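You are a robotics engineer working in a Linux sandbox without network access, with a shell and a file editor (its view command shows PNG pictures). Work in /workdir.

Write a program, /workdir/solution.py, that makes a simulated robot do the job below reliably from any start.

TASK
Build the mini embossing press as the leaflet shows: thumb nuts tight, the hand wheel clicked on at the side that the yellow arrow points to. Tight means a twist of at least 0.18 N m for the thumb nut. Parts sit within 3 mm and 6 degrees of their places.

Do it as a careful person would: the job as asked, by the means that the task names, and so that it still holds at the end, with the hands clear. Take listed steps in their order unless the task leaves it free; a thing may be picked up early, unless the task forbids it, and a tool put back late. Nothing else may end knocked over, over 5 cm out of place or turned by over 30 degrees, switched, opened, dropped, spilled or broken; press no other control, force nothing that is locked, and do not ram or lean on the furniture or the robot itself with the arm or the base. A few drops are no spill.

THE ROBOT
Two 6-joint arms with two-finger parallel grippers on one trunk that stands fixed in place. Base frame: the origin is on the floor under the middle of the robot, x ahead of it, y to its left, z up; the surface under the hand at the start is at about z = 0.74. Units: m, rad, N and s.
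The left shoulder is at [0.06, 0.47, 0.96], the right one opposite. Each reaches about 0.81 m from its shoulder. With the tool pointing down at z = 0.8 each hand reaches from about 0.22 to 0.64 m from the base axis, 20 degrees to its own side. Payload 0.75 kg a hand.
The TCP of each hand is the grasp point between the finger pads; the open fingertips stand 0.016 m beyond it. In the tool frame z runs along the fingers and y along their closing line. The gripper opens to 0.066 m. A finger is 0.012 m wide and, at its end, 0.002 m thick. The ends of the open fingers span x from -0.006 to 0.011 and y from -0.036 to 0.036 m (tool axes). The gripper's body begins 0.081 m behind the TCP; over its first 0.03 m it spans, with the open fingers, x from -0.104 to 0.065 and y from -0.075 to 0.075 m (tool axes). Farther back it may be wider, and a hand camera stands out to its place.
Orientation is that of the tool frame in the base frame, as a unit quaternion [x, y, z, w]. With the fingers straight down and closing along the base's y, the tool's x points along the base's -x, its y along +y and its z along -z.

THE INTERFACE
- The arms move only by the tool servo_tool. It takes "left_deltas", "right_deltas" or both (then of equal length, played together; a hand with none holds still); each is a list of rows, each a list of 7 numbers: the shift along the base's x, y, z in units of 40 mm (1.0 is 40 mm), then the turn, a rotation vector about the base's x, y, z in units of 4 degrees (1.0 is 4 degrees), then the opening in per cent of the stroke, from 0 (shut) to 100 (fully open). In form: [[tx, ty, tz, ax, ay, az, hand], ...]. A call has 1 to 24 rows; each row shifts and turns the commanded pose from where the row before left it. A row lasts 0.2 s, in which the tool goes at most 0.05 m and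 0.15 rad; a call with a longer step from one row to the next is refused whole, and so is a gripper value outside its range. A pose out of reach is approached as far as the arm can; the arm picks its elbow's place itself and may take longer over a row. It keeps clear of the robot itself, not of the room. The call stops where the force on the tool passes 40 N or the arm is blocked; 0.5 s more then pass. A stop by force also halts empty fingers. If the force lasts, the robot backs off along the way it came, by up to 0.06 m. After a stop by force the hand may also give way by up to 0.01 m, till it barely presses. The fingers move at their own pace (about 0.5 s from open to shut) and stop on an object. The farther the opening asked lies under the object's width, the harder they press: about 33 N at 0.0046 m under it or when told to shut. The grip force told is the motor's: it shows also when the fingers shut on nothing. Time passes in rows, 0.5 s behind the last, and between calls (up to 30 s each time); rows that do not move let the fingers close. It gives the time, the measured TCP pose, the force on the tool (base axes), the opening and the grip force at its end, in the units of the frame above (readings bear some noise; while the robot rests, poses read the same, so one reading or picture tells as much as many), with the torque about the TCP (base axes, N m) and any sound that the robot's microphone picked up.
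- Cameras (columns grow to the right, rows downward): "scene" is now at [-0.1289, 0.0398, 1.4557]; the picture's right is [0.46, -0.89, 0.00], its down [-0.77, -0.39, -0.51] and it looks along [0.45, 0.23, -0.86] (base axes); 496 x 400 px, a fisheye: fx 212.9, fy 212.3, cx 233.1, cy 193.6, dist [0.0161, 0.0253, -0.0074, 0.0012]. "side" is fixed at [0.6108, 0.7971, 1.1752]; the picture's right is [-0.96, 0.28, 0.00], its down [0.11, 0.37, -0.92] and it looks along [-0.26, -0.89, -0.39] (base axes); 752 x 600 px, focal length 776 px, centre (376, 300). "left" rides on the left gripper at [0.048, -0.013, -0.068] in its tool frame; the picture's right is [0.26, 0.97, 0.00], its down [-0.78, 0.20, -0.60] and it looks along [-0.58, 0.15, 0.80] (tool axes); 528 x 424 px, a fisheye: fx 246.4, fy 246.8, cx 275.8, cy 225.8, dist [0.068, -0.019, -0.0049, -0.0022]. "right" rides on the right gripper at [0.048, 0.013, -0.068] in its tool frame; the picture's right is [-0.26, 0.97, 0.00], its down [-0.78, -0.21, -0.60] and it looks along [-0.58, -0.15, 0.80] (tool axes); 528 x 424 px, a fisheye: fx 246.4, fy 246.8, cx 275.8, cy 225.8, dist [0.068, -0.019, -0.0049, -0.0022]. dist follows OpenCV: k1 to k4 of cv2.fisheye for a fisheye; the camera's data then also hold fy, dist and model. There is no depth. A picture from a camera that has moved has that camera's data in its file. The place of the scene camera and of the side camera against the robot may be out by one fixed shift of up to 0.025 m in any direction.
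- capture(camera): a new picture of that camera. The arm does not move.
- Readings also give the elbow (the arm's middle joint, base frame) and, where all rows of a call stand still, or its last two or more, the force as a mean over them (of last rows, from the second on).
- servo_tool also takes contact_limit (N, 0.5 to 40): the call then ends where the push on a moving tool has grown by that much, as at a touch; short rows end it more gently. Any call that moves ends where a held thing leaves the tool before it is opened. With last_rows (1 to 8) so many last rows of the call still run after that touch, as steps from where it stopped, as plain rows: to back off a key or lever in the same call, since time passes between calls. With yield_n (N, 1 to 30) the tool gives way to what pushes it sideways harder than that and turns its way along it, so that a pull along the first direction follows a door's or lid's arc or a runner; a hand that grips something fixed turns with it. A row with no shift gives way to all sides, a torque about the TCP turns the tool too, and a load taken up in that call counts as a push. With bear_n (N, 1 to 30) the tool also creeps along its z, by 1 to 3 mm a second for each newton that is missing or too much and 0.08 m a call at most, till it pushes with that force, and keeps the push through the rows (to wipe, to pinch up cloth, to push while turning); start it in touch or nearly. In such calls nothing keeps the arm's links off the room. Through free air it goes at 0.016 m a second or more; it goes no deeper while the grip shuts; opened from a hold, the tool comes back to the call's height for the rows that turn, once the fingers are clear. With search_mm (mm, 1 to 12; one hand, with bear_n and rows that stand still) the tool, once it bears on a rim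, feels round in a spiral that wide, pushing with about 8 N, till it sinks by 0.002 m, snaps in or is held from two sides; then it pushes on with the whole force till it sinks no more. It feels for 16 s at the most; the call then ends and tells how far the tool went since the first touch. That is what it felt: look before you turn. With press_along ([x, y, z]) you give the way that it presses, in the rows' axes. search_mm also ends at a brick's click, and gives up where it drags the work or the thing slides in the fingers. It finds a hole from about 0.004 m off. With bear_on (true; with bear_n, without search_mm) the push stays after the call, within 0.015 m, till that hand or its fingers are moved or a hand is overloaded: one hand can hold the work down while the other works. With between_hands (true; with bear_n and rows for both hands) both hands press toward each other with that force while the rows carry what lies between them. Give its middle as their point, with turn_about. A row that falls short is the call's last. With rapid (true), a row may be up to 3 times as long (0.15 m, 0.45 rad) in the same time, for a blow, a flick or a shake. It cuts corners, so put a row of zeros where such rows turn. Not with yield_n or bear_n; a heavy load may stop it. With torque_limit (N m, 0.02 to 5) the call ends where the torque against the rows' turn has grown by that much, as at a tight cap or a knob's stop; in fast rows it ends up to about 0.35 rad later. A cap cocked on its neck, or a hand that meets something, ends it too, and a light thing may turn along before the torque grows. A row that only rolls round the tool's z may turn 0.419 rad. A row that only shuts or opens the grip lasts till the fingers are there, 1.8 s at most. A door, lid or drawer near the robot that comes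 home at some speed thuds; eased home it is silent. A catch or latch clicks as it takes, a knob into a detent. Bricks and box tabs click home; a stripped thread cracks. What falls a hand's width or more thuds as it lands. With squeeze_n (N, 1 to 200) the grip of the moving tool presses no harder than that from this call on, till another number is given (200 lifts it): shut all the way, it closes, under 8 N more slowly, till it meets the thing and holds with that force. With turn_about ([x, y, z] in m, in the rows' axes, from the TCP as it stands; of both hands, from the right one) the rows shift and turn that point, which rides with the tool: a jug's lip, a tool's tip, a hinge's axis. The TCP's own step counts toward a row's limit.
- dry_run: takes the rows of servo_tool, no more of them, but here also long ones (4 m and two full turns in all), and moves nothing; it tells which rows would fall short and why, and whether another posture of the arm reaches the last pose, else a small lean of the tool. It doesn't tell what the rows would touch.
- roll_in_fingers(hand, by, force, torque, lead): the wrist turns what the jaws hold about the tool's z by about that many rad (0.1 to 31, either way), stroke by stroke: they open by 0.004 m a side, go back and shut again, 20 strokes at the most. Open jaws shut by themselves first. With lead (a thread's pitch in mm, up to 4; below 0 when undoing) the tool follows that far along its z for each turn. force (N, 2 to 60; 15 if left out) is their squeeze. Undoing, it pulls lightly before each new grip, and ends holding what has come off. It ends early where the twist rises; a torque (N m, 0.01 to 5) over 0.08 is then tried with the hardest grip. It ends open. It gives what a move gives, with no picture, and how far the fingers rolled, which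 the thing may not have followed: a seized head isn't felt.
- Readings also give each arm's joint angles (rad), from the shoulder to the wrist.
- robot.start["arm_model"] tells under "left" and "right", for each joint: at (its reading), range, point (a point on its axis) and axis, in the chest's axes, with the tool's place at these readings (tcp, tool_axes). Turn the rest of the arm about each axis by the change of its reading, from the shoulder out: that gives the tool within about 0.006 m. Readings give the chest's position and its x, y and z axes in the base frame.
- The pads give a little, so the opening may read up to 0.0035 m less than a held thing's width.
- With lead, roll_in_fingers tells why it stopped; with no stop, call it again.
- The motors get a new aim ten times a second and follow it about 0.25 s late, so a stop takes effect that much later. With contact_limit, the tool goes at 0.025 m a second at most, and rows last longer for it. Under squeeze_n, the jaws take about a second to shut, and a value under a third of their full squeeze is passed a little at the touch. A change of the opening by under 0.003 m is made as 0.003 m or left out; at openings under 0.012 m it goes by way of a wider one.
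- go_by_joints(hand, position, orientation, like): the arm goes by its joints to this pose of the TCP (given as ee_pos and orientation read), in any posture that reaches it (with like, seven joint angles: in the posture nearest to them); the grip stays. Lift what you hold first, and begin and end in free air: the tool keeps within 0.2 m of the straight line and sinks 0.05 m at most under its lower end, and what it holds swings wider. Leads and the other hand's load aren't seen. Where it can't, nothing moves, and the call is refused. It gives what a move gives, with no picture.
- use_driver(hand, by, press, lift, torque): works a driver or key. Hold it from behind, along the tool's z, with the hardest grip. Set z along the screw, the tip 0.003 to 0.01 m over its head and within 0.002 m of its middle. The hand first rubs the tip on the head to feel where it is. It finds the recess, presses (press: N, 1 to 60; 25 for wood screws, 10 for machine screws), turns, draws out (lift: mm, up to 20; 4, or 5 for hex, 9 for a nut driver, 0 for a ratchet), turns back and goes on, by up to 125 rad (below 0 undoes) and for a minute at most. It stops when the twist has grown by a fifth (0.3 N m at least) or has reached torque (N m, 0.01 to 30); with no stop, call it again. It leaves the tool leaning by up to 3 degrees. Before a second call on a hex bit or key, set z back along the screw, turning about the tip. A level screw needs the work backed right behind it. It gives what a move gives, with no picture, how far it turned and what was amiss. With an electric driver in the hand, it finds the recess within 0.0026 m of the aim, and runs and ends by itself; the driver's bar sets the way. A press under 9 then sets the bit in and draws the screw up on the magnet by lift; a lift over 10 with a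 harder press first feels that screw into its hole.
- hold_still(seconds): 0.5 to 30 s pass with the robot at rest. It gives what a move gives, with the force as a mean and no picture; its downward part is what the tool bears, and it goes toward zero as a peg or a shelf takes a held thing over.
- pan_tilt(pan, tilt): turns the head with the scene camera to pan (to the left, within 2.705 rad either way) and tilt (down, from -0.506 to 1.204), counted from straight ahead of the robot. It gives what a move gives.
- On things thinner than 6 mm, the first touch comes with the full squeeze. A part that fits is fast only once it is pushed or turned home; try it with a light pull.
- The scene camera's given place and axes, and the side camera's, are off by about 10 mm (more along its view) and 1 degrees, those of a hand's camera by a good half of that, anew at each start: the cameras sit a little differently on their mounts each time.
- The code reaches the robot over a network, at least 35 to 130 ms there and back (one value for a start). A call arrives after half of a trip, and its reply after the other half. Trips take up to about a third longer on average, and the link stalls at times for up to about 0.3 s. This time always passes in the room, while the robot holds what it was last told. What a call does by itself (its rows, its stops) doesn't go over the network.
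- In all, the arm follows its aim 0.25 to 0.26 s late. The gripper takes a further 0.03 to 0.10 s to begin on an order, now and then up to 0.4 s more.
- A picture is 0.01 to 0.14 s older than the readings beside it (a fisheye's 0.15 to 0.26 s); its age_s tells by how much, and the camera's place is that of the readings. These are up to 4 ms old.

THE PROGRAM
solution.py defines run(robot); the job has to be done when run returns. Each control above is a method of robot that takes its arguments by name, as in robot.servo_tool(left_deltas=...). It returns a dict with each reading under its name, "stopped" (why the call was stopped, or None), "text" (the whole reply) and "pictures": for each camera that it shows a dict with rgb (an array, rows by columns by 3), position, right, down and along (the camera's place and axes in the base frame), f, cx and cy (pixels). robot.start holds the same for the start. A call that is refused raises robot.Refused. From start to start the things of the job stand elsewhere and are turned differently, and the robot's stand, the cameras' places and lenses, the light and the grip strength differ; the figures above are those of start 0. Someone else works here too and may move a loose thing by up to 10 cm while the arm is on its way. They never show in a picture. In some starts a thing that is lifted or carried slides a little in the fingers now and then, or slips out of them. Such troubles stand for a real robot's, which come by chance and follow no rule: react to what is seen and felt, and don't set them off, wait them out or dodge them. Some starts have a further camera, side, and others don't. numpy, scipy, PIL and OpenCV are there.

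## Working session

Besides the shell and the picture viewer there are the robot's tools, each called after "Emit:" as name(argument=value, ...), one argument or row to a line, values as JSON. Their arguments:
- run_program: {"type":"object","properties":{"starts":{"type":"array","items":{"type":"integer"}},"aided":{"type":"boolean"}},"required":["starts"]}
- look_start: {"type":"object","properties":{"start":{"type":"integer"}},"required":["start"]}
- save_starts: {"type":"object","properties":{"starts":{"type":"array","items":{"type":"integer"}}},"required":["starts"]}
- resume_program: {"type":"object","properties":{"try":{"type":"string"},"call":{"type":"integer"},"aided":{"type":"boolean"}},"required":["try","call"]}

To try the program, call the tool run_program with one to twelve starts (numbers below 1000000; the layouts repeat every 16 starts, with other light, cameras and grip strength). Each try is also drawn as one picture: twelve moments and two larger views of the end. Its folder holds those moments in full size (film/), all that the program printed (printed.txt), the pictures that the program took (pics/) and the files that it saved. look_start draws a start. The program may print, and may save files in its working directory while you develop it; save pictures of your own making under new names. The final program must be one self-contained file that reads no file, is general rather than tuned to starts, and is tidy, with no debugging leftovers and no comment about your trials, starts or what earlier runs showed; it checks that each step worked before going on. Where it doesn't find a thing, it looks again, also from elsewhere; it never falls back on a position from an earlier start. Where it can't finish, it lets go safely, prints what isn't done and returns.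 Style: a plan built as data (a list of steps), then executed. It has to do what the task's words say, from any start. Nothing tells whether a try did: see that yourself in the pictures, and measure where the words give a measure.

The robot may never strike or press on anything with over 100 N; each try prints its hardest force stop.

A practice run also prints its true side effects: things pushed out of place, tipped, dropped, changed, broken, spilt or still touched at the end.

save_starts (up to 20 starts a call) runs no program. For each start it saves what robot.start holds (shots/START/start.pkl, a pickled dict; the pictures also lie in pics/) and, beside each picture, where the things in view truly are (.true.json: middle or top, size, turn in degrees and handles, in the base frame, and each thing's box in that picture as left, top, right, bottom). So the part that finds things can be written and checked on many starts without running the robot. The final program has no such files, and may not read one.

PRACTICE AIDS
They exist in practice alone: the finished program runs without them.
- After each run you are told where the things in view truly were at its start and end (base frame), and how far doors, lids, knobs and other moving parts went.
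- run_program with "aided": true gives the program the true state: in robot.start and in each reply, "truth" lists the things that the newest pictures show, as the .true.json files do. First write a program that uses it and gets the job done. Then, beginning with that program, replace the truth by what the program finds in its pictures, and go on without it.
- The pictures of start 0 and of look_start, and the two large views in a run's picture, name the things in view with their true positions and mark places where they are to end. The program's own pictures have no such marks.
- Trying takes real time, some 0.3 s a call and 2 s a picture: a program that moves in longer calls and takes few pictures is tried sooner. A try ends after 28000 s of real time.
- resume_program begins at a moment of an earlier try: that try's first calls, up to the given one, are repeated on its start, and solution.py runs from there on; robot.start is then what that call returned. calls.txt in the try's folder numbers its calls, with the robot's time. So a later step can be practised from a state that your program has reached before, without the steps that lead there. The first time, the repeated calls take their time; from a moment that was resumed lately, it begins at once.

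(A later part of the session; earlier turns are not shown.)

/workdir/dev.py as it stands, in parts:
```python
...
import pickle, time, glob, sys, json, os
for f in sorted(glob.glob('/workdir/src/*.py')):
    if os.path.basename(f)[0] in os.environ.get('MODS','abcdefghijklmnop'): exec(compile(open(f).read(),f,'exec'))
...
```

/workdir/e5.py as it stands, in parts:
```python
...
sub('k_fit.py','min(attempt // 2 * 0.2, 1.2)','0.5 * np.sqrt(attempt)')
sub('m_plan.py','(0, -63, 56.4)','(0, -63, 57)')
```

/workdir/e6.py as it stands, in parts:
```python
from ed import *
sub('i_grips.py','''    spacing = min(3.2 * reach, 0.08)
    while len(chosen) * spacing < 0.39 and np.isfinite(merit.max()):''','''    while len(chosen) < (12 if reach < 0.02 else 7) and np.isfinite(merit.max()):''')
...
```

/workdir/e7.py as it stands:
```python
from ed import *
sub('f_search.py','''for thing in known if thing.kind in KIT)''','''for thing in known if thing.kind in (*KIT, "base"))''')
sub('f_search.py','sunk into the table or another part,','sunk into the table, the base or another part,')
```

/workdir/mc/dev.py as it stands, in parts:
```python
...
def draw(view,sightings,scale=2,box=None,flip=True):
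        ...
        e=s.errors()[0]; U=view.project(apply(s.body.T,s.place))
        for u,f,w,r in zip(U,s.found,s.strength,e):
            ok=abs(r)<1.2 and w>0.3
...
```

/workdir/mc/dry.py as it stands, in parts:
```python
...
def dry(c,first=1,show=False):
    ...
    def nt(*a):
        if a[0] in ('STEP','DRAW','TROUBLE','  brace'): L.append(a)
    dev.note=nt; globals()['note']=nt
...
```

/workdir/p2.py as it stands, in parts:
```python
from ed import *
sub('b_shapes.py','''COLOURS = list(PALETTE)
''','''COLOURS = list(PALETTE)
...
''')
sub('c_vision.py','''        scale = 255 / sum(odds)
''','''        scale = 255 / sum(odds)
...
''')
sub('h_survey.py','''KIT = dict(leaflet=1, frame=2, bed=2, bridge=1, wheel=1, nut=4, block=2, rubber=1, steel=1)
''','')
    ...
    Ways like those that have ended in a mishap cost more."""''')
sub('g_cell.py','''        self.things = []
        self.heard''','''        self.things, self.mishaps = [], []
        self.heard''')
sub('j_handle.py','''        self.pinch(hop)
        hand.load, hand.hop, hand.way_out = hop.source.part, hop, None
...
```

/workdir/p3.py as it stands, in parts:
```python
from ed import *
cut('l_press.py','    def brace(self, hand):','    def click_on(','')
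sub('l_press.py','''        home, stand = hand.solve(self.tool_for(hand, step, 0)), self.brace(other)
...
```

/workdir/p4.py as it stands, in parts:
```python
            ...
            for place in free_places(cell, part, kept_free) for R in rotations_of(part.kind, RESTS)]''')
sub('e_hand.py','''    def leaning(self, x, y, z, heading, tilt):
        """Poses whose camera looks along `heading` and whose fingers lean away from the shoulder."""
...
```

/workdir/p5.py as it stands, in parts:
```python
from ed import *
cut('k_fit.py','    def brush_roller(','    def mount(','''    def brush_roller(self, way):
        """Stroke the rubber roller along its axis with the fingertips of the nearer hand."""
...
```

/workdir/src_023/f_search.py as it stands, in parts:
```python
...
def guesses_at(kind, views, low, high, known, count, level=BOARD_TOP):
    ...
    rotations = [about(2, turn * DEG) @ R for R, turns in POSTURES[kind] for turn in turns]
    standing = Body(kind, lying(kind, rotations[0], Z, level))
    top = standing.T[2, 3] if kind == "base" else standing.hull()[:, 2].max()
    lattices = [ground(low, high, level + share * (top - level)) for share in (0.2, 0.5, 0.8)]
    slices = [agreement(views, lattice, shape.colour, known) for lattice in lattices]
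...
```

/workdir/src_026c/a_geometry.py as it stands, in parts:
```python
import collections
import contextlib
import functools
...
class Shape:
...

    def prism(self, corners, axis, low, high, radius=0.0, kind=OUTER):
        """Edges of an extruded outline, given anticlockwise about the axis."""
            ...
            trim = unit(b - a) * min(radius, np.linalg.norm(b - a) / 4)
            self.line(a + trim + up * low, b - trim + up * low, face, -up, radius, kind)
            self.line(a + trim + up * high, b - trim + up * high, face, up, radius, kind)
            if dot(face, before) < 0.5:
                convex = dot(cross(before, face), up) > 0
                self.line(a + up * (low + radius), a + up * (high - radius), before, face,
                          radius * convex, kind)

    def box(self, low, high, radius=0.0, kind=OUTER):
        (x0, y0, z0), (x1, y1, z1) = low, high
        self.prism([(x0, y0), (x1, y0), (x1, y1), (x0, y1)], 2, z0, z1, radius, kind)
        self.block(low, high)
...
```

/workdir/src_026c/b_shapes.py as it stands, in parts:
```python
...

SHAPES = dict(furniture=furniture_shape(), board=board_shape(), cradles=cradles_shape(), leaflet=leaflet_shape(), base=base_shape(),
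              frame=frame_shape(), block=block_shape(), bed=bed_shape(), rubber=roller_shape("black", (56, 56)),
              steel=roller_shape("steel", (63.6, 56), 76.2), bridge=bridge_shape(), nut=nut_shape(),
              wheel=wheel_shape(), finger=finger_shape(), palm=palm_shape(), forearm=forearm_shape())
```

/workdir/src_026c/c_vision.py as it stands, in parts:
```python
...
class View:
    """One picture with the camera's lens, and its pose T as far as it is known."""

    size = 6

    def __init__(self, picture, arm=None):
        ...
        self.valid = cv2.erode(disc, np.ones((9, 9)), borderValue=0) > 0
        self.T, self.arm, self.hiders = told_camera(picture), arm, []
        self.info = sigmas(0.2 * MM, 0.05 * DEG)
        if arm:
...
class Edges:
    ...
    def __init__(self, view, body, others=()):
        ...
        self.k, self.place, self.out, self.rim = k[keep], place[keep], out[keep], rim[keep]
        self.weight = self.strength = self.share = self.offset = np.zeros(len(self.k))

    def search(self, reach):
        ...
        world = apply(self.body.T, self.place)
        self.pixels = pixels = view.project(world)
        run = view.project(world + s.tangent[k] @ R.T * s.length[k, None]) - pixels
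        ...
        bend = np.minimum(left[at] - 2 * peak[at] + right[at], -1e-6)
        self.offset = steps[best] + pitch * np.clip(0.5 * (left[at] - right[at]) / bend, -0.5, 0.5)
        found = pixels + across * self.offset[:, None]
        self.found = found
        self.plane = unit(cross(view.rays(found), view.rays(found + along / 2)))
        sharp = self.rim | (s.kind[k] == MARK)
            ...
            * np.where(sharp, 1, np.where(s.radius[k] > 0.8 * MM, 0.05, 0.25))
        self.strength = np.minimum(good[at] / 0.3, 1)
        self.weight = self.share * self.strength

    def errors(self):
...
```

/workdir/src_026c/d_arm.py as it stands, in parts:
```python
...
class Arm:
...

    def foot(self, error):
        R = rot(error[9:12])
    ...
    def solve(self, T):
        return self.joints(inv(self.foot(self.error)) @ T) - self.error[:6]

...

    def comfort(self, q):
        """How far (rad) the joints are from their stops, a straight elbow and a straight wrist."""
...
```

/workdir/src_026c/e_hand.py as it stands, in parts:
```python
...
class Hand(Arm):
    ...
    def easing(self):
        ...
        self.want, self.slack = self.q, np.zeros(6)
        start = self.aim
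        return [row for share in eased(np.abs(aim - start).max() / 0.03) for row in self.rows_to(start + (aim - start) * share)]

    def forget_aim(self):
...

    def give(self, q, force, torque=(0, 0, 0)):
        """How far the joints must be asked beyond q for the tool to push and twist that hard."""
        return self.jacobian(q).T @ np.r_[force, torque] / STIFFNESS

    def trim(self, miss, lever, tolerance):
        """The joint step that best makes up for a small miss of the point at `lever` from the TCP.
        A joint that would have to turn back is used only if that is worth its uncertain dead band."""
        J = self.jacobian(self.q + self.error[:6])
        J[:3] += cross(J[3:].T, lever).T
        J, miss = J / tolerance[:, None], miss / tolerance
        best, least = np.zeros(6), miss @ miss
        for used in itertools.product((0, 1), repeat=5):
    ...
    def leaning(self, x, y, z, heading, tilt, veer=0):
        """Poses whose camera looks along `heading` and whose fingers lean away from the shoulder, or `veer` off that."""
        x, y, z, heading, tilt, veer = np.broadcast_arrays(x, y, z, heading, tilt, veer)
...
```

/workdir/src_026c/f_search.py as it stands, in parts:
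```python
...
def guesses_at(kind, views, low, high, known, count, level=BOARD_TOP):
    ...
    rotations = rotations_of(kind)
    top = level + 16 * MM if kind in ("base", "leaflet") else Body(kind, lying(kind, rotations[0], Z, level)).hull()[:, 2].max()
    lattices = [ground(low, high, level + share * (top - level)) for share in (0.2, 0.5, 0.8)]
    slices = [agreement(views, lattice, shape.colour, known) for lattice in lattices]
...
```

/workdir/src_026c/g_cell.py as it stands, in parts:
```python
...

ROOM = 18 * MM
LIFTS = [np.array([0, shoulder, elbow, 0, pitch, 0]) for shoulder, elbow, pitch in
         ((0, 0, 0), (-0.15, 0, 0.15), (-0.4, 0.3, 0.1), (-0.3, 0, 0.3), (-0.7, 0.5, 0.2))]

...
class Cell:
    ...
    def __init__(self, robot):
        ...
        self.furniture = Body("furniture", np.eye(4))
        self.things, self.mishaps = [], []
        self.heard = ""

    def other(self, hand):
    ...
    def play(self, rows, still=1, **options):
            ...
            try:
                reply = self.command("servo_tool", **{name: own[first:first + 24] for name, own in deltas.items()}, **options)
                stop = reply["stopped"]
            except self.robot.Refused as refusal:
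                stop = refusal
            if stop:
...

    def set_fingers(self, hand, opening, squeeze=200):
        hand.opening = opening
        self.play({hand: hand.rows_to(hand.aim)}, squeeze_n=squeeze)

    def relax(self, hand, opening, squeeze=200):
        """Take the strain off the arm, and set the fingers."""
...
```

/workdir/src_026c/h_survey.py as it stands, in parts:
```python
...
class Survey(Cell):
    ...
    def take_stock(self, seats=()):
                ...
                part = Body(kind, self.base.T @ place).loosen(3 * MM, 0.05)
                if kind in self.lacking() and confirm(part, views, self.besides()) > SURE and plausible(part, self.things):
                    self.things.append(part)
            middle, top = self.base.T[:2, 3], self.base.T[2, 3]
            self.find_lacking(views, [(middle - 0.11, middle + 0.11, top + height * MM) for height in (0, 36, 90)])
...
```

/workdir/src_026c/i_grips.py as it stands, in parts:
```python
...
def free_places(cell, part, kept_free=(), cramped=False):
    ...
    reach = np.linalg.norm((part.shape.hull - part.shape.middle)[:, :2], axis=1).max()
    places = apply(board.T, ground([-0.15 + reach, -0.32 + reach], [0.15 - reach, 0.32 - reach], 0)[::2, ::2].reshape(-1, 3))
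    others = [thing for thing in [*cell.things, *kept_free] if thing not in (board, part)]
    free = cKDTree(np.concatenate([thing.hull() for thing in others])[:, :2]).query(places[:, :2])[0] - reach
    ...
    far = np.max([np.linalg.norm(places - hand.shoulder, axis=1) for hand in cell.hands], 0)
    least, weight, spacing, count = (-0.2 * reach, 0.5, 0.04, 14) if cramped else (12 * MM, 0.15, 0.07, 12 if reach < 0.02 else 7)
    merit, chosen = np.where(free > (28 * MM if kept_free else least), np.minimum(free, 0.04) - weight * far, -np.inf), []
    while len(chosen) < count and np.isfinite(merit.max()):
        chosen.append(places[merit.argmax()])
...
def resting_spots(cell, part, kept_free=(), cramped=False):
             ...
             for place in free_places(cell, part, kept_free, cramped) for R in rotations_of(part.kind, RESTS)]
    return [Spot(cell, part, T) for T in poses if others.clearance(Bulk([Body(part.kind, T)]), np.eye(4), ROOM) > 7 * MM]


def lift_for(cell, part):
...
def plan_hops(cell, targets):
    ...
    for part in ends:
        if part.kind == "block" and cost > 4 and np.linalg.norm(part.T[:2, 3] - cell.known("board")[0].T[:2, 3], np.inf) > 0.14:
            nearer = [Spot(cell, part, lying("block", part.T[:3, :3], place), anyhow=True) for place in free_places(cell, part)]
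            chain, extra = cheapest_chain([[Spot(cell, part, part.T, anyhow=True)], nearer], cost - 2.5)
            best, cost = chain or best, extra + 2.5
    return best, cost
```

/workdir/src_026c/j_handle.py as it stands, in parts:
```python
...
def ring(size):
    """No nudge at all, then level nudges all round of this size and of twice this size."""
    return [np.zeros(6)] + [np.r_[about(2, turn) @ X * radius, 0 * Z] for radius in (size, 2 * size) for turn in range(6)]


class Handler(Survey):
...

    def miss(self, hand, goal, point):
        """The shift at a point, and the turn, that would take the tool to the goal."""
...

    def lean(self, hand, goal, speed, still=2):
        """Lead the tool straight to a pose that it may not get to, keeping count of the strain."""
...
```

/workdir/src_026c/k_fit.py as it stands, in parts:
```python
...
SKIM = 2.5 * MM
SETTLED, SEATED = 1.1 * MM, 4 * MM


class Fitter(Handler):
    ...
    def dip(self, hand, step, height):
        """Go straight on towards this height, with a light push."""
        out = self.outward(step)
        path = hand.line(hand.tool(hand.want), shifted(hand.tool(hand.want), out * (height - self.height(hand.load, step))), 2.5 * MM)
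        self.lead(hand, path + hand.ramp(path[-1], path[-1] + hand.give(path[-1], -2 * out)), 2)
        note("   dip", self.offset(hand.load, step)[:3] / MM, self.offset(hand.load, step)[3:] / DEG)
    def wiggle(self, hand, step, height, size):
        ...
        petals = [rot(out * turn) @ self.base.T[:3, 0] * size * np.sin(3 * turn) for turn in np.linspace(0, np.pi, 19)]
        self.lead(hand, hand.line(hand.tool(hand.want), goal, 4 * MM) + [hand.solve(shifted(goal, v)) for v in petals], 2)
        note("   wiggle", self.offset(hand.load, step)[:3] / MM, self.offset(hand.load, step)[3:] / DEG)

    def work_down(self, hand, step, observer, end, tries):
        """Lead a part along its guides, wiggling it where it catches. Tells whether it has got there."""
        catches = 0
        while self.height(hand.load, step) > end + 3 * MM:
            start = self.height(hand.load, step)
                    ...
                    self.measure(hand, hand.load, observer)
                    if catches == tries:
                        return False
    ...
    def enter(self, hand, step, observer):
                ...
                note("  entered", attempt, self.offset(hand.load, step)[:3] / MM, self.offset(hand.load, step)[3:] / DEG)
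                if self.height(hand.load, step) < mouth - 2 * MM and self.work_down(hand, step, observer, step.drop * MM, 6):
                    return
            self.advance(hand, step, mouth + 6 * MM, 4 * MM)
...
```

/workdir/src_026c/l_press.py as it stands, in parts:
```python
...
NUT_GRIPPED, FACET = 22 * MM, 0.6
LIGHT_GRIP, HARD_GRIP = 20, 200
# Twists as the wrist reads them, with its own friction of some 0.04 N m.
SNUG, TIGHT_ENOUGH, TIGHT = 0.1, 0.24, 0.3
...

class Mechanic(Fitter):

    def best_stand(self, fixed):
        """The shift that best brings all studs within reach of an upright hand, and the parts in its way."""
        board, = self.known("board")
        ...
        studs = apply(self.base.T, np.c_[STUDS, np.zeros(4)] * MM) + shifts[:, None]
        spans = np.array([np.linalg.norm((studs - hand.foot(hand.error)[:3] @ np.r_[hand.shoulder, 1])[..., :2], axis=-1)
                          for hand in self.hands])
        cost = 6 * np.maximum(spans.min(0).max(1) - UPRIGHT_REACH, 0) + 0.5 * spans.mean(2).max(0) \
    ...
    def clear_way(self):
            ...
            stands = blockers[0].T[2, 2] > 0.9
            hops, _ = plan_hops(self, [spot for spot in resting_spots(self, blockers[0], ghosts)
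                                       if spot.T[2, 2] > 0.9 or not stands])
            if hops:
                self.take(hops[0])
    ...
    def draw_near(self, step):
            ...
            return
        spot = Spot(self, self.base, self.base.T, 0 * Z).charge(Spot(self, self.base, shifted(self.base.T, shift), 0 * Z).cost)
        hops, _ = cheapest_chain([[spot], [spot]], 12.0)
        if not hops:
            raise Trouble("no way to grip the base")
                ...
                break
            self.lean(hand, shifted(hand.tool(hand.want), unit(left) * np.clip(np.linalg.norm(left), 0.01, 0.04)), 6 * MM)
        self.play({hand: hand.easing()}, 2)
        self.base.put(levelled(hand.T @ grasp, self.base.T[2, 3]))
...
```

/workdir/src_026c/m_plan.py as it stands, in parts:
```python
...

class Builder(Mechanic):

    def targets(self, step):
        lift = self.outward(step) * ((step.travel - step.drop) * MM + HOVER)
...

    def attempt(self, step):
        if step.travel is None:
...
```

```bash
cd /workdir; cat > e8.py <<'EOF'
from ed import *
sub('a_geometry.py','import collections\n','''"""Builds the mini embossing press with both arms.

The hand cameras first look at the base from many sides, which calibrates the arms, and then find
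the parts by matching edge models to their pictures. PLAN, at the end of this file, lists the steps.
Each part is lined up with its seat by pictures, slid home, and checked there. After a mishap the
robot frees its hands, looks over the table again and repeats the step."""

import collections
''')
sub('a_geometry.py','def box(self, low, high, radius=0.0, kind=OUTER):','def box(self, low, high, radius=0.0):')
sub('a_geometry.py','2, z0, z1, radius, kind)','2, z0, z1, radius)')
sub('a_geometry.py','def prism(self, corners, axis, low, high, radius=0.0, kind=OUTER):','def prism(self, corners, axis, low, high, radius):')
sub('a_geometry.py','face, -up, radius, kind)','face, -up, radius)')
sub('a_geometry.py','face, up, radius, kind)','face, up, radius)')
sub('a_geometry.py','''before, face,
                          radius * convex, kind)''','before, face, radius * convex)')
cut('b_shapes.py','SHAPES = dict(',None,'''SHAPES = dict(furniture=furniture_shape(), board=board_shape(), cradles=cradles_shape(), leaflet=leaflet_shape(),
              base=base_shape(), frame=frame_shape(), block=block_shape(), bed=bed_shape(),
              rubber=roller_shape("black", (56, 56)), steel=roller_shape("steel", (63.6, 56), 76.2),
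              bridge=bridge_shape(), nut=nut_shape(), wheel=wheel_shape(),
              finger=finger_shape(), palm=palm_shape(), forearm=forearm_shape())
''')
sub('c_vision.py','self.pixels = pixels = view.project(world)','pixels = view.project(world)')
sub('c_vision.py','        self.found = found\n','')
sub('c_vision.py','''        self.T, self.arm, self.hiders = told_camera(picture), arm, []
''','''        self.T, self.arm = told_camera(picture), arm
        self.gap, self.beside, self.hiders = None, [], []
''')
sub('c_vision.py','''    """One picture with the camera's lens, and its pose T as far as it is known."""
''','''    """One picture with the camera's lens, and its pose T as far as it is known.
    `hiders` are the arm's own fingers, `gap` apart, and the other gripper (`beside`)."""
''')
sub('c_vision.py','''        self.weight = self.strength = self.share = self.offset = np.zeros(len(self.k))
''','''        self.weight = self.share = self.plane = None
''')
sub('c_vision.py','self.offset = steps[best]','offset = steps[best]')
sub('c_vision.py','across * self.offset[:, None]','across * offset[:, None]')
sub('c_vision.py','''        self.strength = np.minimum(good[at] / 0.3, 1)
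        self.weight = self.share * self.strength
''','''        self.weight = self.share * np.minimum(good[at] / 0.3, 1)
''')
cut('d_arm.py','    def foot(self, error):','    def comfort(','''    def foot(self):
        R = rot(self.error[9:12])
        return pose(self.shoulder + self.error[6:9] - R @ self.shoulder, R)

    def tool(self, q):
        return self.foot() @ self.chain(q + self.error[:6])

    def solve(self, T):
        return self.joints(inv(self.foot()) @ T) - self.error[:6]

    def eye(self):
        """The camera's pose in the tool's frame."""
        return nudged(self.mount, self.error[12:])

    def camera(self, q):
        return self.tool(q) @ self.eye()

''')
sub('d_arm.py','self.foot(self.error)','self.foot()',0)
sub('e_hand.py','self.foot(self.error)','self.foot()',0)
sub('e_hand.py','''        start = self.aim
        return [row for share in eased(np.abs(aim - start).max() / 0.03) for row in self.rows_to(start + (aim - start) * share)]
''','''        start, step = self.aim, aim - self.aim
        return [row for share in eased(np.abs(step).max() / 0.03) for row in self.rows_to(start + step * share)]
''')
sub('e_hand.py','''    def give(self, q, force, torque=(0, 0, 0)):
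        """How far the joints must be asked beyond q for the tool to push and twist that hard."""
        return self.jacobian(q).T @ np.r_[force, torque] / STIFFNESS
''','''    def give(self, q, force):
        """How far the joints must be asked beyond q for the tool to push that hard."""
        return force @ self.jacobian(q)[:3] / STIFFNESS
''')
sub('e_hand.py','''"""Poses whose camera looks along `heading` and whose fingers lean away from the shoulder, or `veer` off that."""''',
 '''"""Poses with the camera looking along `heading`, the fingers leaning from the shoulder or `veer` off that."""''')
sub('f_search.py','''    top = level + 16 * MM if kind in ("base", "leaflet") else Body(kind, lying(kind, rotations[0], Z, level)).hull()[:, 2].max()
''','''    standing = Body(kind, lying(kind, rotations[0], Z, level))
    top = level + 16 * MM if kind in ("base", "leaflet") else standing.hull()[:, 2].max()
''')
sub('g_cell.py','''            try:
                reply = self.command("servo_tool", **{name: own[first:first + 24] for name, own in deltas.items()}, **options)
                stop = reply["stopped"]
''','''            batch = {name: own[first:first + 24] for name, own in deltas.items()}
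            try:
                stop = self.command("servo_tool", **batch, **options)["stopped"]
''')
sub('g_cell.py','''    def set_fingers(self, hand, opening, squeeze=200):
        hand.opening = opening
        self.play({hand: hand.rows_to(hand.aim)}, squeeze_n=squeeze)

    def relax(self, hand, opening, squeeze=200):''','''    def set_fingers(self, hand, opening):
        hand.opening = opening
        self.play({hand: hand.rows_to(hand.aim)}, squeeze_n=HARD_GRIP)

    def relax(self, hand, opening, squeeze=HARD_GRIP):''')
sub('g_cell.py','ROOM = 18 * MM\n','ROOM = 18 * MM\nLIGHT_GRIP, HARD_GRIP = 20, 200\n')
sub('l_press.py','LIGHT_GRIP, HARD_GRIP = 20, 200\n','')
sub('g_cell.py','''        self.things, self.mishaps = [], []
''','''        self.things, self.mishaps = [], []
        self.base = self.low = self.high = None
''')
sub('g_cell.py','''        gripper, forearm = Bulk(hand.gripper(np.eye(4), max(hand.gap, hand.opening)) + load), \\
            Bulk([Body("forearm", np.eye(4))])
''','''        gripper = Bulk(hand.gripper(np.eye(4), max(hand.gap, hand.opening)) + load)
        forearm = Bulk([Body("forearm", np.eye(4))])
''')
sub('h_survey.py','''                if kind in self.lacking() and confirm(part, views, self.besides()) > SURE and plausible(part, self.things):
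                    self.things.append(part)
''','''                there = kind in self.lacking() and confirm(part, views, self.besides()) > SURE
                if there and plausible(part, self.things):
                    self.things.append(part)
''')
cut('i_grips.py','    places = apply(board.T, ground(','    others = [thing for thing in [*cell','''    corner = np.array([0.15, 0.32]) - reach
    places = apply(board.T, ground(-corner, corner, 0)[::2, ::2].reshape(-1, 3))
''')
cut('i_grips.py','    least, weight, spacing, count =','    while len(chosen) < count','''    roomy = 28 * MM if kept_free else 12 * MM, 0.15, 0.07, 12 if reach < 0.02 else 7
    least, weight, spacing, count = (-0.2 * reach, 0.5, 0.04, 14) if cramped else roomy
    merit, chosen = np.where(free > least, np.minimum(free, 0.04) - weight * far, -np.inf), []
''')
sub('i_grips.py','''    return [Spot(cell, part, T) for T in poses if others.clearance(Bulk([Body(part.kind, T)]), np.eye(4), ROOM) > 7 * MM]
''','''    return [Spot(cell, part, T) for T in poses
            if others.clearance(Bulk([Body(part.kind, T)]), np.eye(4), ROOM) > 7 * MM]
''')
sub('i_grips.py','''        if part.kind == "block" and cost > 4 and np.linalg.norm(part.T[:2, 3] - cell.known("board")[0].T[:2, 3], np.inf) > 0.14:
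            nearer = [Spot(cell, part, lying("block", part.T[:3, :3], place), anyhow=True) for place in free_places(cell, part)]
''','''        outlying = np.abs(part.T[:2, 3] - cell.known("board")[0].T[:2, 3]).max() > 0.14
        if part.kind == "block" and cost > 4 and outlying:
            nearer = [Spot(cell, part, lying("block", part.T[:3, :3], place), anyhow=True)
                      for place in free_places(cell, part)]
''')
sub('i_grips.py','''            best, cost = chain or best, extra + 2.5
    return best, cost
''','''            best, cost = chain or best, extra + 2.5
    note("PLAN", round(cost, 2))
    return best
''')
sub('j_handle.py','''    return [np.zeros(6)] + [np.r_[about(2, turn) @ X * radius, 0 * Z] for radius in (size, 2 * size) for turn in range(6)]
''','''    shifts = [about(2, turn) @ X * radius for radius in (size, 2 * size) for turn in range(6)]
    return [np.r_[shift, 0 * Z] for shift in [0 * Z] + shifts]
''')
cut('j_handle.py','    def miss(self, hand, goal, point):','    def lean(','''    def bring(self, hand, goal, tolerance=ROUGH, tries=3):
        """Move the tool straight to a pose near by, and trim it by the readings."""
        if (np.abs(between(hand.T, goal)) > 3 * ROUGH).any():
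            self.slide(hand, goal)
        for _ in range(tries):
            miss = between(hand.T, goal)
            note("   trim", miss[:3] / MM, miss[3:] / DEG)
            if (np.abs(miss) <= tolerance).all():
                break
            step = hand.trim(miss, tolerance)
            self.follow(hand, [hand.want + step * share for share in eased(1)], 2)

''')
sub('e_hand.py','''    def trim(self, miss, lever, tolerance):
        """The joint step that best makes up for a small miss of the point at `lever` from the TCP.''','''    def trim(self, miss, tolerance):
        """The joint step that best makes up for a small miss of the tool.''')
sub('e_hand.py','''        J = self.jacobian(self.q + self.error[:6])
        J[:3] += cross(J[3:].T, lever).T
        J, miss = J / tolerance[:, None], miss / tolerance
''','''        J, miss = self.jacobian(self.q + self.error[:6]) / tolerance[:, None], miss / tolerance
''')
sub('k_fit.py','''        out = self.outward(step)
        path = hand.line(hand.tool(hand.want), shifted(hand.tool(hand.want), out * (height - self.height(hand.load, step))), 2.5 * MM)
''','''        start, out = hand.tool(hand.want), self.outward(step)
        path = hand.line(start, shifted(start, out * (height - self.height(hand.load, step))), 2.5 * MM)
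''')
sub('k_fit.py','''        self.lead(hand, hand.line(hand.tool(hand.want), goal, 4 * MM) + [hand.solve(shifted(goal, v)) for v in petals], 2)
''','''        path = hand.line(hand.tool(hand.want), goal, 4 * MM)
        self.lead(hand, path + [hand.solve(shifted(goal, shift)) for shift in petals], 2)
''')
sub('k_fit.py','''                if self.height(hand.load, step) < mouth - 2 * MM and self.work_down(hand, step, observer, step.drop * MM, 6):
''','''                if self.height(hand.load, step) < mouth - 2 * MM and self.work_down(hand, step, observer):
''')
sub('k_fit.py','''    def work_down(self, hand, step, observer, end, tries):''','''    def work_down(self, hand, step, observer):''')
sub('k_fit.py','''        catches = 0
''','''        end, catches = step.drop * MM, 0
''')
sub('k_fit.py','if catches == tries:','if catches == MOST_CATCHES:')
sub('k_fit.py','SETTLED, SEATED = 1.1 * MM, 4 * MM\n','SETTLED, SEATED = 1.1 * MM, 4 * MM\nMOST_CATCHES = 6\n')
sub('l_press.py','''        spans = np.array([np.linalg.norm((studs - hand.foot(hand.error)[:3] @ np.r_[hand.shoulder, 1])[..., :2], axis=-1)
''','''        spans = np.array([np.linalg.norm((studs - apply(hand.foot(), hand.shoulder))[..., :2], axis=-1)
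''')
sub('l_press.py','''        spot = Spot(self, self.base, self.base.T, 0 * Z).charge(Spot(self, self.base, shifted(self.base.T, shift), 0 * Z).cost)
        hops, _ = cheapest_chain([[spot], [spot]], 12.0)
''','''        here, there = (Spot(self, self.base, T, 0 * Z) for T in (self.base.T, shifted(self.base.T, shift)))
        here.charge(there.cost)
        hops, _ = cheapest_chain([[here], [here]], 12.0)
''')
sub('l_press.py','''            self.lean(hand, shifted(hand.tool(hand.want), unit(left) * np.clip(np.linalg.norm(left), 0.01, 0.04)), 6 * MM)
''','''            stride = unit(left) * np.clip(np.linalg.norm(left), 0.01, 0.04)
            self.lean(hand, shifted(hand.tool(hand.want), stride), 6 * MM)
''')
sub('l_press.py','''            hops, _ = plan_hops(self, [spot for spot in resting_spots(self, blockers[0], ghosts)
                                       if spot.T[2, 2] > 0.9 or not stands])
''','''            hops = plan_hops(self, [spot for spot in resting_spots(self, blockers[0], ghosts)
                                    if spot.T[2, 2] > 0.9 or not stands])
''')
sub('l_press.py','''class Mechanic(Fitter):

''','''class Mechanic(Fitter):
    """Slides the press within reach, screws the nuts on and clicks the wheel home."""

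''')
sub('m_plan.py','hops, cost = plan_hops(','hops = plan_hops(')
sub('m_plan.py','for hop in hops or []], round(cost, 2), ','for hop in hops or []], 0, ')
sub('m_plan.py','''class Builder(Mechanic):

''','''def wording(step):
    return " ".join([step.action.replace("_", " "), "the", step.kind] + [f"at {step.place}"] * bool(step.place))


class Builder(Mechanic):
    """Carries out the steps of the plan."""

''')
sub('m_plan.py','''    def targets(self, step):
''','''    def targets(self, step):
        """For each part that would do, the spot over its seat."""
''')
sub('m_plan.py','''    def attempt(self, step):
''','''    def attempt(self, step):
        """One try at a step: go on with a part that is in its place already, or bring one there."""
''')
sub('m_plan.py','''                last = trouble
''','''                print(f"Setback ({wording(step)}): {trouble}.")
                last = trouble
''')
EOF
python e8.py && python - <<'EOF'
s=open('/workdir/dev.py').read()
s=s.replace("for u,f,w,r in zip(U,s.found,s.strength,e):","for u,w,r in zip(U,s.weight/np.maximum(s.share,1e-9),e):")
open('/workdir/dev.py','w').write(s)
s=open('/workdir/dry.py').read()
s=s.replace("        if a[0] in ('STEP'","        if a[0]=='PLAN': nt.c=a[1]\n        if a[0]=='STEP': a=a[:4]+(nt.c,)\n        if a[0] in ('STEP'")
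open('/workdir/dry.py','w').write(s)
EOF
grep -n "\.miss(\|\.trim(\|bring(" src/*.py; python final.py /tmp/f.py; python lint.py /tmp/f.py; export OMP_NUM_THREADS=1; (python dry.py 026_start96 > /tmp/d1.txt 2>&1 & python dry.py 026_start101 > /tmp/d2.txt 2>&1; wait); cat /tmp/d1.txt /tmp/d2.txt
```

```text
src/j_handle.py:16:    def bring(self, hand, goal, tolerance=ROUGH, tries=3):
src/j_handle.py:25:            step = hand.trim(miss, tolerance)
src/j_handle.py:78:            self.bring(hand, backed(part.T @ hop.take, back))
src/j_handle.py:104:        self.bring(hand, shifted(spot.T, 4 * MM * Z) @ inv(hand.grasp))
src/k_fit.py:185:        self.bring(hand, self.tool_for(hand, step, mouth + 7 * MM), tries=1)
src/k_fit.py:210:                self.bring(hand, goal)
src/l_press.py:224:                self.bring(hand, shifted(tool, 5 * MM * Z), tolerance=2 * ROUGH)
unused attrs []
unused local survey {'step'}
unused local draw_near {'step'}
unused local withdraw {'step'}
026_start96 bas:[-96. -24.]['nut', 'nut'];[-96. -24.]['nut'];[-96. -24.][]|fra:l24 0.4|fra:l12 0.2|rub:l0 0.2|bed:r6 2.5[15s]|bed:l18 0.3|blo:l24 1.2|blo:l24,l0 2.4;l0 0.9|ste:r12 0.1|bri:r6 1.3|nut:r0 0.5|nut:r0 0.5|nut:l0 0.4|nut:r18,l18,l0 5.5;l18,l0 3.1;l0 0.5[21s]|whe:r6 0.2;braceTrue t=1118 182
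026_start101 bas:[-104.   32.]['nut', 'nut'];[-104.   32.]['nut'];[-104.   32.][]|fra:l12 0.2|fra:l12 0.2|rub:l0 0.1|bed:l6 0.5|bed:r18,l6 2.5;l6 0.3[12s]|blo:l0 0.9|block FAIL no way to bring the block to its place|ste:r43 0.9|bri:r54 2.6|nut:l0 0.4|nut:l0 0.6|nut:r6,l0 2.6;l0 0.6|nut:r12,l0 3.0;l0 0.6|whe:r19 0.3;braceTrue t=1061 182
```

```bash
cd /workdir; export OMP_NUM_THREADS=1; head -5 dev.py | grep -n glob; sed -i "s#glob.glob('/workdir/src/\*.py')#glob.glob(os.environ.get('SRC','/workdir/src')+'/*.py')#" dev.py; cat > t101.py <<'EOF'
from dry import *
import inspect
class D2(Dry):
    def play(self,rows,still=1,**o):
        st=[f.function for f in inspect.stack()[1:6]]
        print(st,[len(r) for r in rows.values()],still,np.round(sum(np.abs(np.array(r)).sum() for r in rows.values()),3))
        Dry.play(self,rows,still,**o)
c=offline('026_start96',1,D2,0); del c.log
import dry as DD
try: dry(c,1,False)
except Exception as e: print(e)
EOF
sed -i 's/a=a\[:4\]+(nt.c,)/a=a[:4]+(getattr(nt,"c",0),)/' dry.py; (SRC=/workdir/src_026c python t101.py > /tmp/a.txt 2>&1 & python t101.py > /tmp/b.txt 2>&1; wait); wc -l /tmp/a.txt /tmp/b.txt; diff /tmp/a.txt /tmp/b.txt | head -40
```

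```text
2:import pickle, time, glob, sys, json, os
3:for f in sorted(glob.glob('/workdir/src/*.py')):
  370 /tmp/a.txt
  370 /tmp/b.txt
  740 total
209,231c209,231
< ['lead', 'follow', 'bring', 'pinch', 'pinch'] [5] 2 287.553
< ['lead', 'follow', 'bring', 'pinch', 'pinch'] [5] 2 286.753
< ['lead', 'follow', 'bring', 'pinch', 'pinch'] [5] 2 285.403
< ['lead', 'follow', 'slide', 'bring', 'pinch'] [18] 1 1005.941
< ['lead', 'follow', 'bring', 'pinch', 'pinch'] [5] 2 287.003
< ['lead', 'follow', 'bring', 'pinch', 'pinch'] [5] 2 286.086
< ['lead', 'follow', 'bring', 'pinch', 'pinch'] [5] 2 285.471
< ['lead', 'follow', 'slide', 'take', 'attempt'] [5] 1 1.632
< ['lead', 'follow', 'travel', 'hover', 'screw_on'] [5] 2 7.628
< ['lead', 'follow', 'slide', 'bring', 'hover'] [3] 1 0.328
< ['lead', 'swoops', 'line_up', 'start_thread', 'screw_on'] [13] 2 3.147
< ['lead', 'dip', 'start_thread', 'screw_on', 'attempt'] [8] 2 0.426
< ['roll', 'start_thread', 'screw_on', 'attempt', 'dry'] [23] 0 94.842
< ['lead', 'lean', 'start_thread', 'screw_on', 'attempt'] [5] 2 1.209
< ['relax', 'leave_nut', 'start_thread', 'screw_on', 'attempt'] [3] 1 182.25
< ['roll', 'leave_nut', 'start_thread', 'screw_on', 'attempt'] [21] 2 1365.427
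< ['lead', 'swoops', 'new_hold', 'run_down', 'seat_nut'] [14] 2 851.893
< ['relax', 'new_hold', 'run_down', 'seat_nut', 'screw_on'] [3] 1 182.21
< ['roll', 'run_down', 'seat_nut', 'screw_on', 'attempt'] [23] 0 581.13
< ['relax', 'leave_nut', 'run_down', 'seat_nut', 'screw_on'] [3] 1 182.171
< ['roll', 'leave_nut', 'run_down', 'seat_nut', 'screw_on'] [21] 2 1365.151
< ['lead', 'follow', 'slide', 'seat_nut', 'screw_on'] [4] 1 242.702
< ['lead', 'follow', 'park', 'pinch', 'pinch'] [28] 0 1764.36
---
> ['lead', 'follow', 'bring', 'pinch', 'pinch'] [5] 2 287.948
> ['lead', 'follow', 'bring', 'pinch', 'pinch'] [5] 2 286.461
> ['lead', 'follow', 'bring', 'pinch', 'pinch'] [5] 2 285.503
> ['lead', 'follow', 'slide', 'bring', 'pinch'] [18] 1 1006.968
> ['lead', 'follow', 'bring', 'pinch', 'pinch'] [5] 2 288.677
> ['lead', 'follow', 'bring', 'pinch', 'pinch'] [5] 2 288.044
> ['lead', 'follow', 'bring', 'pinch', 'pinch'] [5] 2 288.462
> ['lead', 'follow', 'slide', 'take', 'attempt'] [5] 1 2.367
> ['lead', 'follow', 'travel', 'hover', 'screw_on'] [5] 2 8.635
> ['lead', 'follow', 'slide', 'bring', 'hover'] [3] 1 0.516
> ['lead', 'swoops', 'line_up', 'start_thread', 'screw_on'] [13] 2 3.777
> ['lead', 'dip', 'start_thread', 'screw_on', 'attempt'] [8] 2 0.523
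> ['roll', 'start_thread', 'screw_on', 'attempt', 'dry'] [23] 0 113.339
> ['lead', 'lean', 'start_thread', 'screw_on', 'attempt'] [5] 2 1.349
> ['relax', 'leave_nut', 'start_thread', 'screw_on', 'attempt'] [3] 1 182.41
```

```bash
cd /workdir; export OMP_NUM_THREADS=1; grep -n "Edges(\|\.strength\|\.offset\b" src/*.py | grep -v "self.offset(" | head; cat t94.py | head -30; cat t64.py | head -30
```

```text
src/c_vision.py:282:        sightings = [Edges(view, body, others) for view in views for body in bodies]
# take_stock offline on logged pictures
from t63 import *
import dev
dev.note=print; globals()['note']=print
run=sys.argv[1]
n=[s for s in pickle.load(open(f'runs/{run}/states.pkl','rb')) if s[0]==1][0][1]
c=offline(run,1,None,n); V=views(c,0,n); c.cover=lambda low,high,views,wanted:[] if views else V[12:]
c.things=[t for t in c.things if t.kind!='rubber']
t=time.process_time(); c.take_stock([('rubber',pose([0,0,.02]))]); print(c.lacking(),time.process_time()-t,[(b.kind,np.round(b.T[:3,3]*1e3),b.T[:3,1]) for b in c.known('wheel')+c.known('steel')])
# regression: find all parts again in the survey's pictures
from t63 import *
import dev
for run in sys.argv[1:]:
    n=[s for s in pickle.load(open(f'runs/{run}/states.pkl','rb')) if s[0]==1][0][1]
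    c=offline(run,1,None,n); V=views(c,0,n); old=c.things; c.things=[t for t in old if t.kind in('board','base','cradles')]; out=[]
    t0=time.process_time(); c.find_lacking(V); t0=time.process_time()-t0
    for f in c.things[3:]:
        d=min([np.linalg.norm(o.middle()-f.middle()) for o in old if o.kind==f.kind]+[9])
        q=match(fit(clearest(V,f,c.besides(f),4),[f],[f],(2,),c.besides(f)))
        out.append(f'{f.kind[:3]} {q:.2f}'+(f' OFF{d*1e3:.0f}@{np.round(f.middle()*1e3)}' if d>.003 else ''))
    print(run[4:],round(t0),c.lacking() or '','|'.join(out),flush=True)
```

```bash
cd /workdir; export OMP_NUM_THREADS=1; (python t64.py 026_start96 026_start101 026_start111 > /tmp/d1.txt 2>&1 & python t94.py 026_start98 > /tmp/d2.txt 2>&1; wait); cat /tmp/d1.txt; tail -5 /tmp/d2.txt; python final.py solution.py; python -m py_compile solution.py; python lint.py solution.py; wc solution.py; tail -95 solution.py; grep -n "note\|traceback\|open(" solution.py
```

```text
start96 29  lea 0.94|fra 0.96|fra 0.94|bri 0.91|bed 0.97|bed 0.95|whe 0.92|nut 0.95|nut 0.94|nut 0.93|nut 0.93|blo 0.88|blo 0.85|rub 0.91|ste 0.85
start101 33  lea 0.94|fra 0.94|fra 0.91|bri 0.93|bed 0.95|bed 0.91|whe 0.91|nut 0.95|nut 0.94|nut 0.94|nut 0.93|blo 0.70|blo 0.70 OFF112@[515. 442. 752.]|rub 0.85|ste 0.81
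start111 33  lea 0.82|fra 0.93|fra 0.93|bri 0.86|bed 0.92|bed 0.82|whe 0.92|nut 0.91|nut 0.89|nut 0.84|nut 0.77|blo 0.78|blo 0.73|rub 0.77|ste 0.80
  lacking {'rubber': 1}
  lacking {} 9
{} 3.3947956509999995 [('wheel', array([ 475., -326.,  776.]), array([-0.,  1.,  0.])), ('steel', array([ 399., -256.,  766.]), array([-0.  ,  1.  , -0.01]))]
unused attrs []
unused local survey {'step'}
unused local draw_near {'step'}
unused local withdraw {'step'}
  2596  15535 123518 solution.py
#   drop     where it may be let go, over that    tips     its leading points
#   play     the room that those have             ledge    how far behind the mouth a second one lies
#   strokes  moves that settle it while held      shove    the way in which an open finger then settles it
#   out      the way in which it would come out
Step = collections.namedtuple("Step", "action kind place travel drop tips play ledge strokes shove out",
                              defaults=[None] * 5 + [0, (), (), Z])
FRAME_TIPS, ROLLER_TIPS = [(-27, 0, 0), (27, 0, 0)], [(0, -38, 0), (0, 38, 0)]
BLOCK_TIPS, BED_TIPS = [(0, -10, -10), (0, 10, -10)], [(-16, 0, 0), (16, 0, 0)]

PLAN = [
    Step("survey", "kit"),
    Step("draw_near", "base"),
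    *(Step("slide_home", "frame", (0, y, 0), 95.3, 0, FRAME_TIPS, 1.1, 7.5) for y in (-48, 48)),
    Step("slide_home", "rubber", (0, 0, 20), 63.5, 2, ROLLER_TIPS, 1.2),
    *(Step("slide_home", "bed", (x, 0, 0), 16, 8, BED_TIPS, 1.1) for x in (49, -49)),
    *(Step("slide_home", "block", (0, y, 38.2), 52, 8, BLOCK_TIPS, 0.7, 4, shove=(0, y / 48, 0)) for y in (-48, 48)),
    Step("slide_home", "steel", (0, 0, 56.4), 27.1, 0, ROLLER_TIPS, 1.2, 0, [(0, y, -3) for y in (-7, 7, 0)]),
    Step("slide_home", "bridge", (0, 0, 78), 17.3, 0, [(x, y, 0) for x, y in STUDS], 1.1, 7.5, [(0, 0, -3)]),
    *(Step("screw_on", "nut", (x, y, 95.5), 7.3, 7.3, [(0, 0, -7.5)], 1.3) for x, y in STUDS),
    *(Step("tighten", "nut", (*STUDS[k], 95.5)) for k in (0, 3, 1, 2)),
    Step("click_on", "wheel", (0, -63, 57), 13.2, 6, [(0, 0, 0)], 1.0, out=-Y),
    Step("withdraw", "hands"),
]
TRIES = 5


def wording(step):
    return " ".join([step.action.replace("_", " "), "the", step.kind] + [f"at {step.place}"] * bool(step.place))


class Builder(Mechanic):
    """Carries out the steps of the plan."""

    def targets(self, step):
        """For each part that would do, the spot over its seat."""
        lift = self.outward(step) * ((step.travel - step.drop) * MM + HOVER)
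        spots = [Spot(self, part, self.seat(step, step.drop * MM), lift) for part in self.loose(step.kind)]
        return [self.upright(spot) for spot in spots] if step.kind == "nut" else spots

    def attempt(self, step):
        """One try at a step: go on with a part that is in its place already, or bring one there."""
        if step.travel is None:
            return getattr(self, step.action)(step)
        part = self.on_guides(step)
        if part and step.action == "screw_on":
            return self.seat_nut(self.reach_nut(part), part, step)
        if part and self.height(part, step) < 3 * MM:
            return self.mount(part, step)
        for _ in range(5):
            hops = plan_hops(self, self.targets(step))
            if not hops:
                break
            self.take(hops[0])
            if hops[0].target.lift is not REST_LIFT:
                return getattr(self, step.action)(hops[0], step)
            self.set_down(hops[0])
        raise Trouble("no way to bring the " + step.kind + " to its place")

    def free_hands(self):
        for hand in self.hands:
                self.put_back(hand)

    def perform(self, step):
        """Do one step. After a mishap, free the hands, look over the table and try again."""
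        for tries in range(TRIES):
            try:
                if tries and step.action != "survey":
                    self.take_stock([(step.kind, pose(np.array(step.place) * MM))] if step.travel else [])
                return self.attempt(step)
            except Exception as trouble:
                print(f"Setback ({wording(step)}): {trouble}.")
                last = trouble
                self.free_hands()
        raise last

    def withdraw(self, step):
        """Take both hands well clear of the press."""
        for hand in self.hands:
            hand.opening = OPEN
            self.park(hand)


def run(robot):
    builder = Builder(robot)
    for number, step in enumerate(PLAN):
        try:
            builder.perform(step)
        except Exception as trouble:
                builder.withdraw(PLAN[-1])
            print(f"Stopped: {trouble}.")
            print("Not done:", "; ".join(map(wording, PLAN[number:])))
            return
    print("The press is built: all parts are seated, the nuts are tight and the wheel has clicked on.")
```

```bash
cd /workdir; export OMP_NUM_THREADS=1; cat > t102.py <<'EOF'
import pickle, importlib.util
spec=importlib.util.spec_from_file_location('sol','/workdir/solution.py'); sol=importlib.util.module_from_spec(spec); spec.loader.exec_module(sol)
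f=open('/workdir/runs/026_start96/log.pk','rb'); st,n=pickle.load(f)
class R:
    start=st
    class Refused(Exception): pass
    def servo_tool(self,**k): raise self.Refused('refused for the test')
sol.run(R())
EOF
python t102.py; cp solution.py final_027.py
```

```text
Setback (survey the kit): refused for the test.
Setback (survey the kit): refused for the test.
Setback (survey the kit): refused for the test.
Setback (survey the kit): refused for the test.
Setback (survey the kit): refused for the test.
Stopped: refused for the test.
Not done: survey the kit; draw near the base; slide home the frame at (0, -48, 0); slide home the frame at (0, 48, 0); slide home the rubber at (0, 0, 20); slide home the bed at (49, 0, 0); slide home the bed at (-49, 0, 0); slide home the block at (0, -48, 38.2); slide home the block at (0, 48, 38.2); slide home the steel at (0, 0, 56.4); slide home the bridge at (0, 0, 78); screw on the nut at (-27, -48, 95.5); screw on the nut at (27, -48, 95.5); screw on the nut at (-27, 48, 95.5); screw on the nut at (27, 48, 95.5); tighten the nut at (-27, -48, 95.5); tighten the nut at (27, 48, 95.5); tighten the nut at (27, -48, 95.5); tighten the nut at (-27, 48, 95.5); click on the wheel at (0, -63, 57); withdraw the hands
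```

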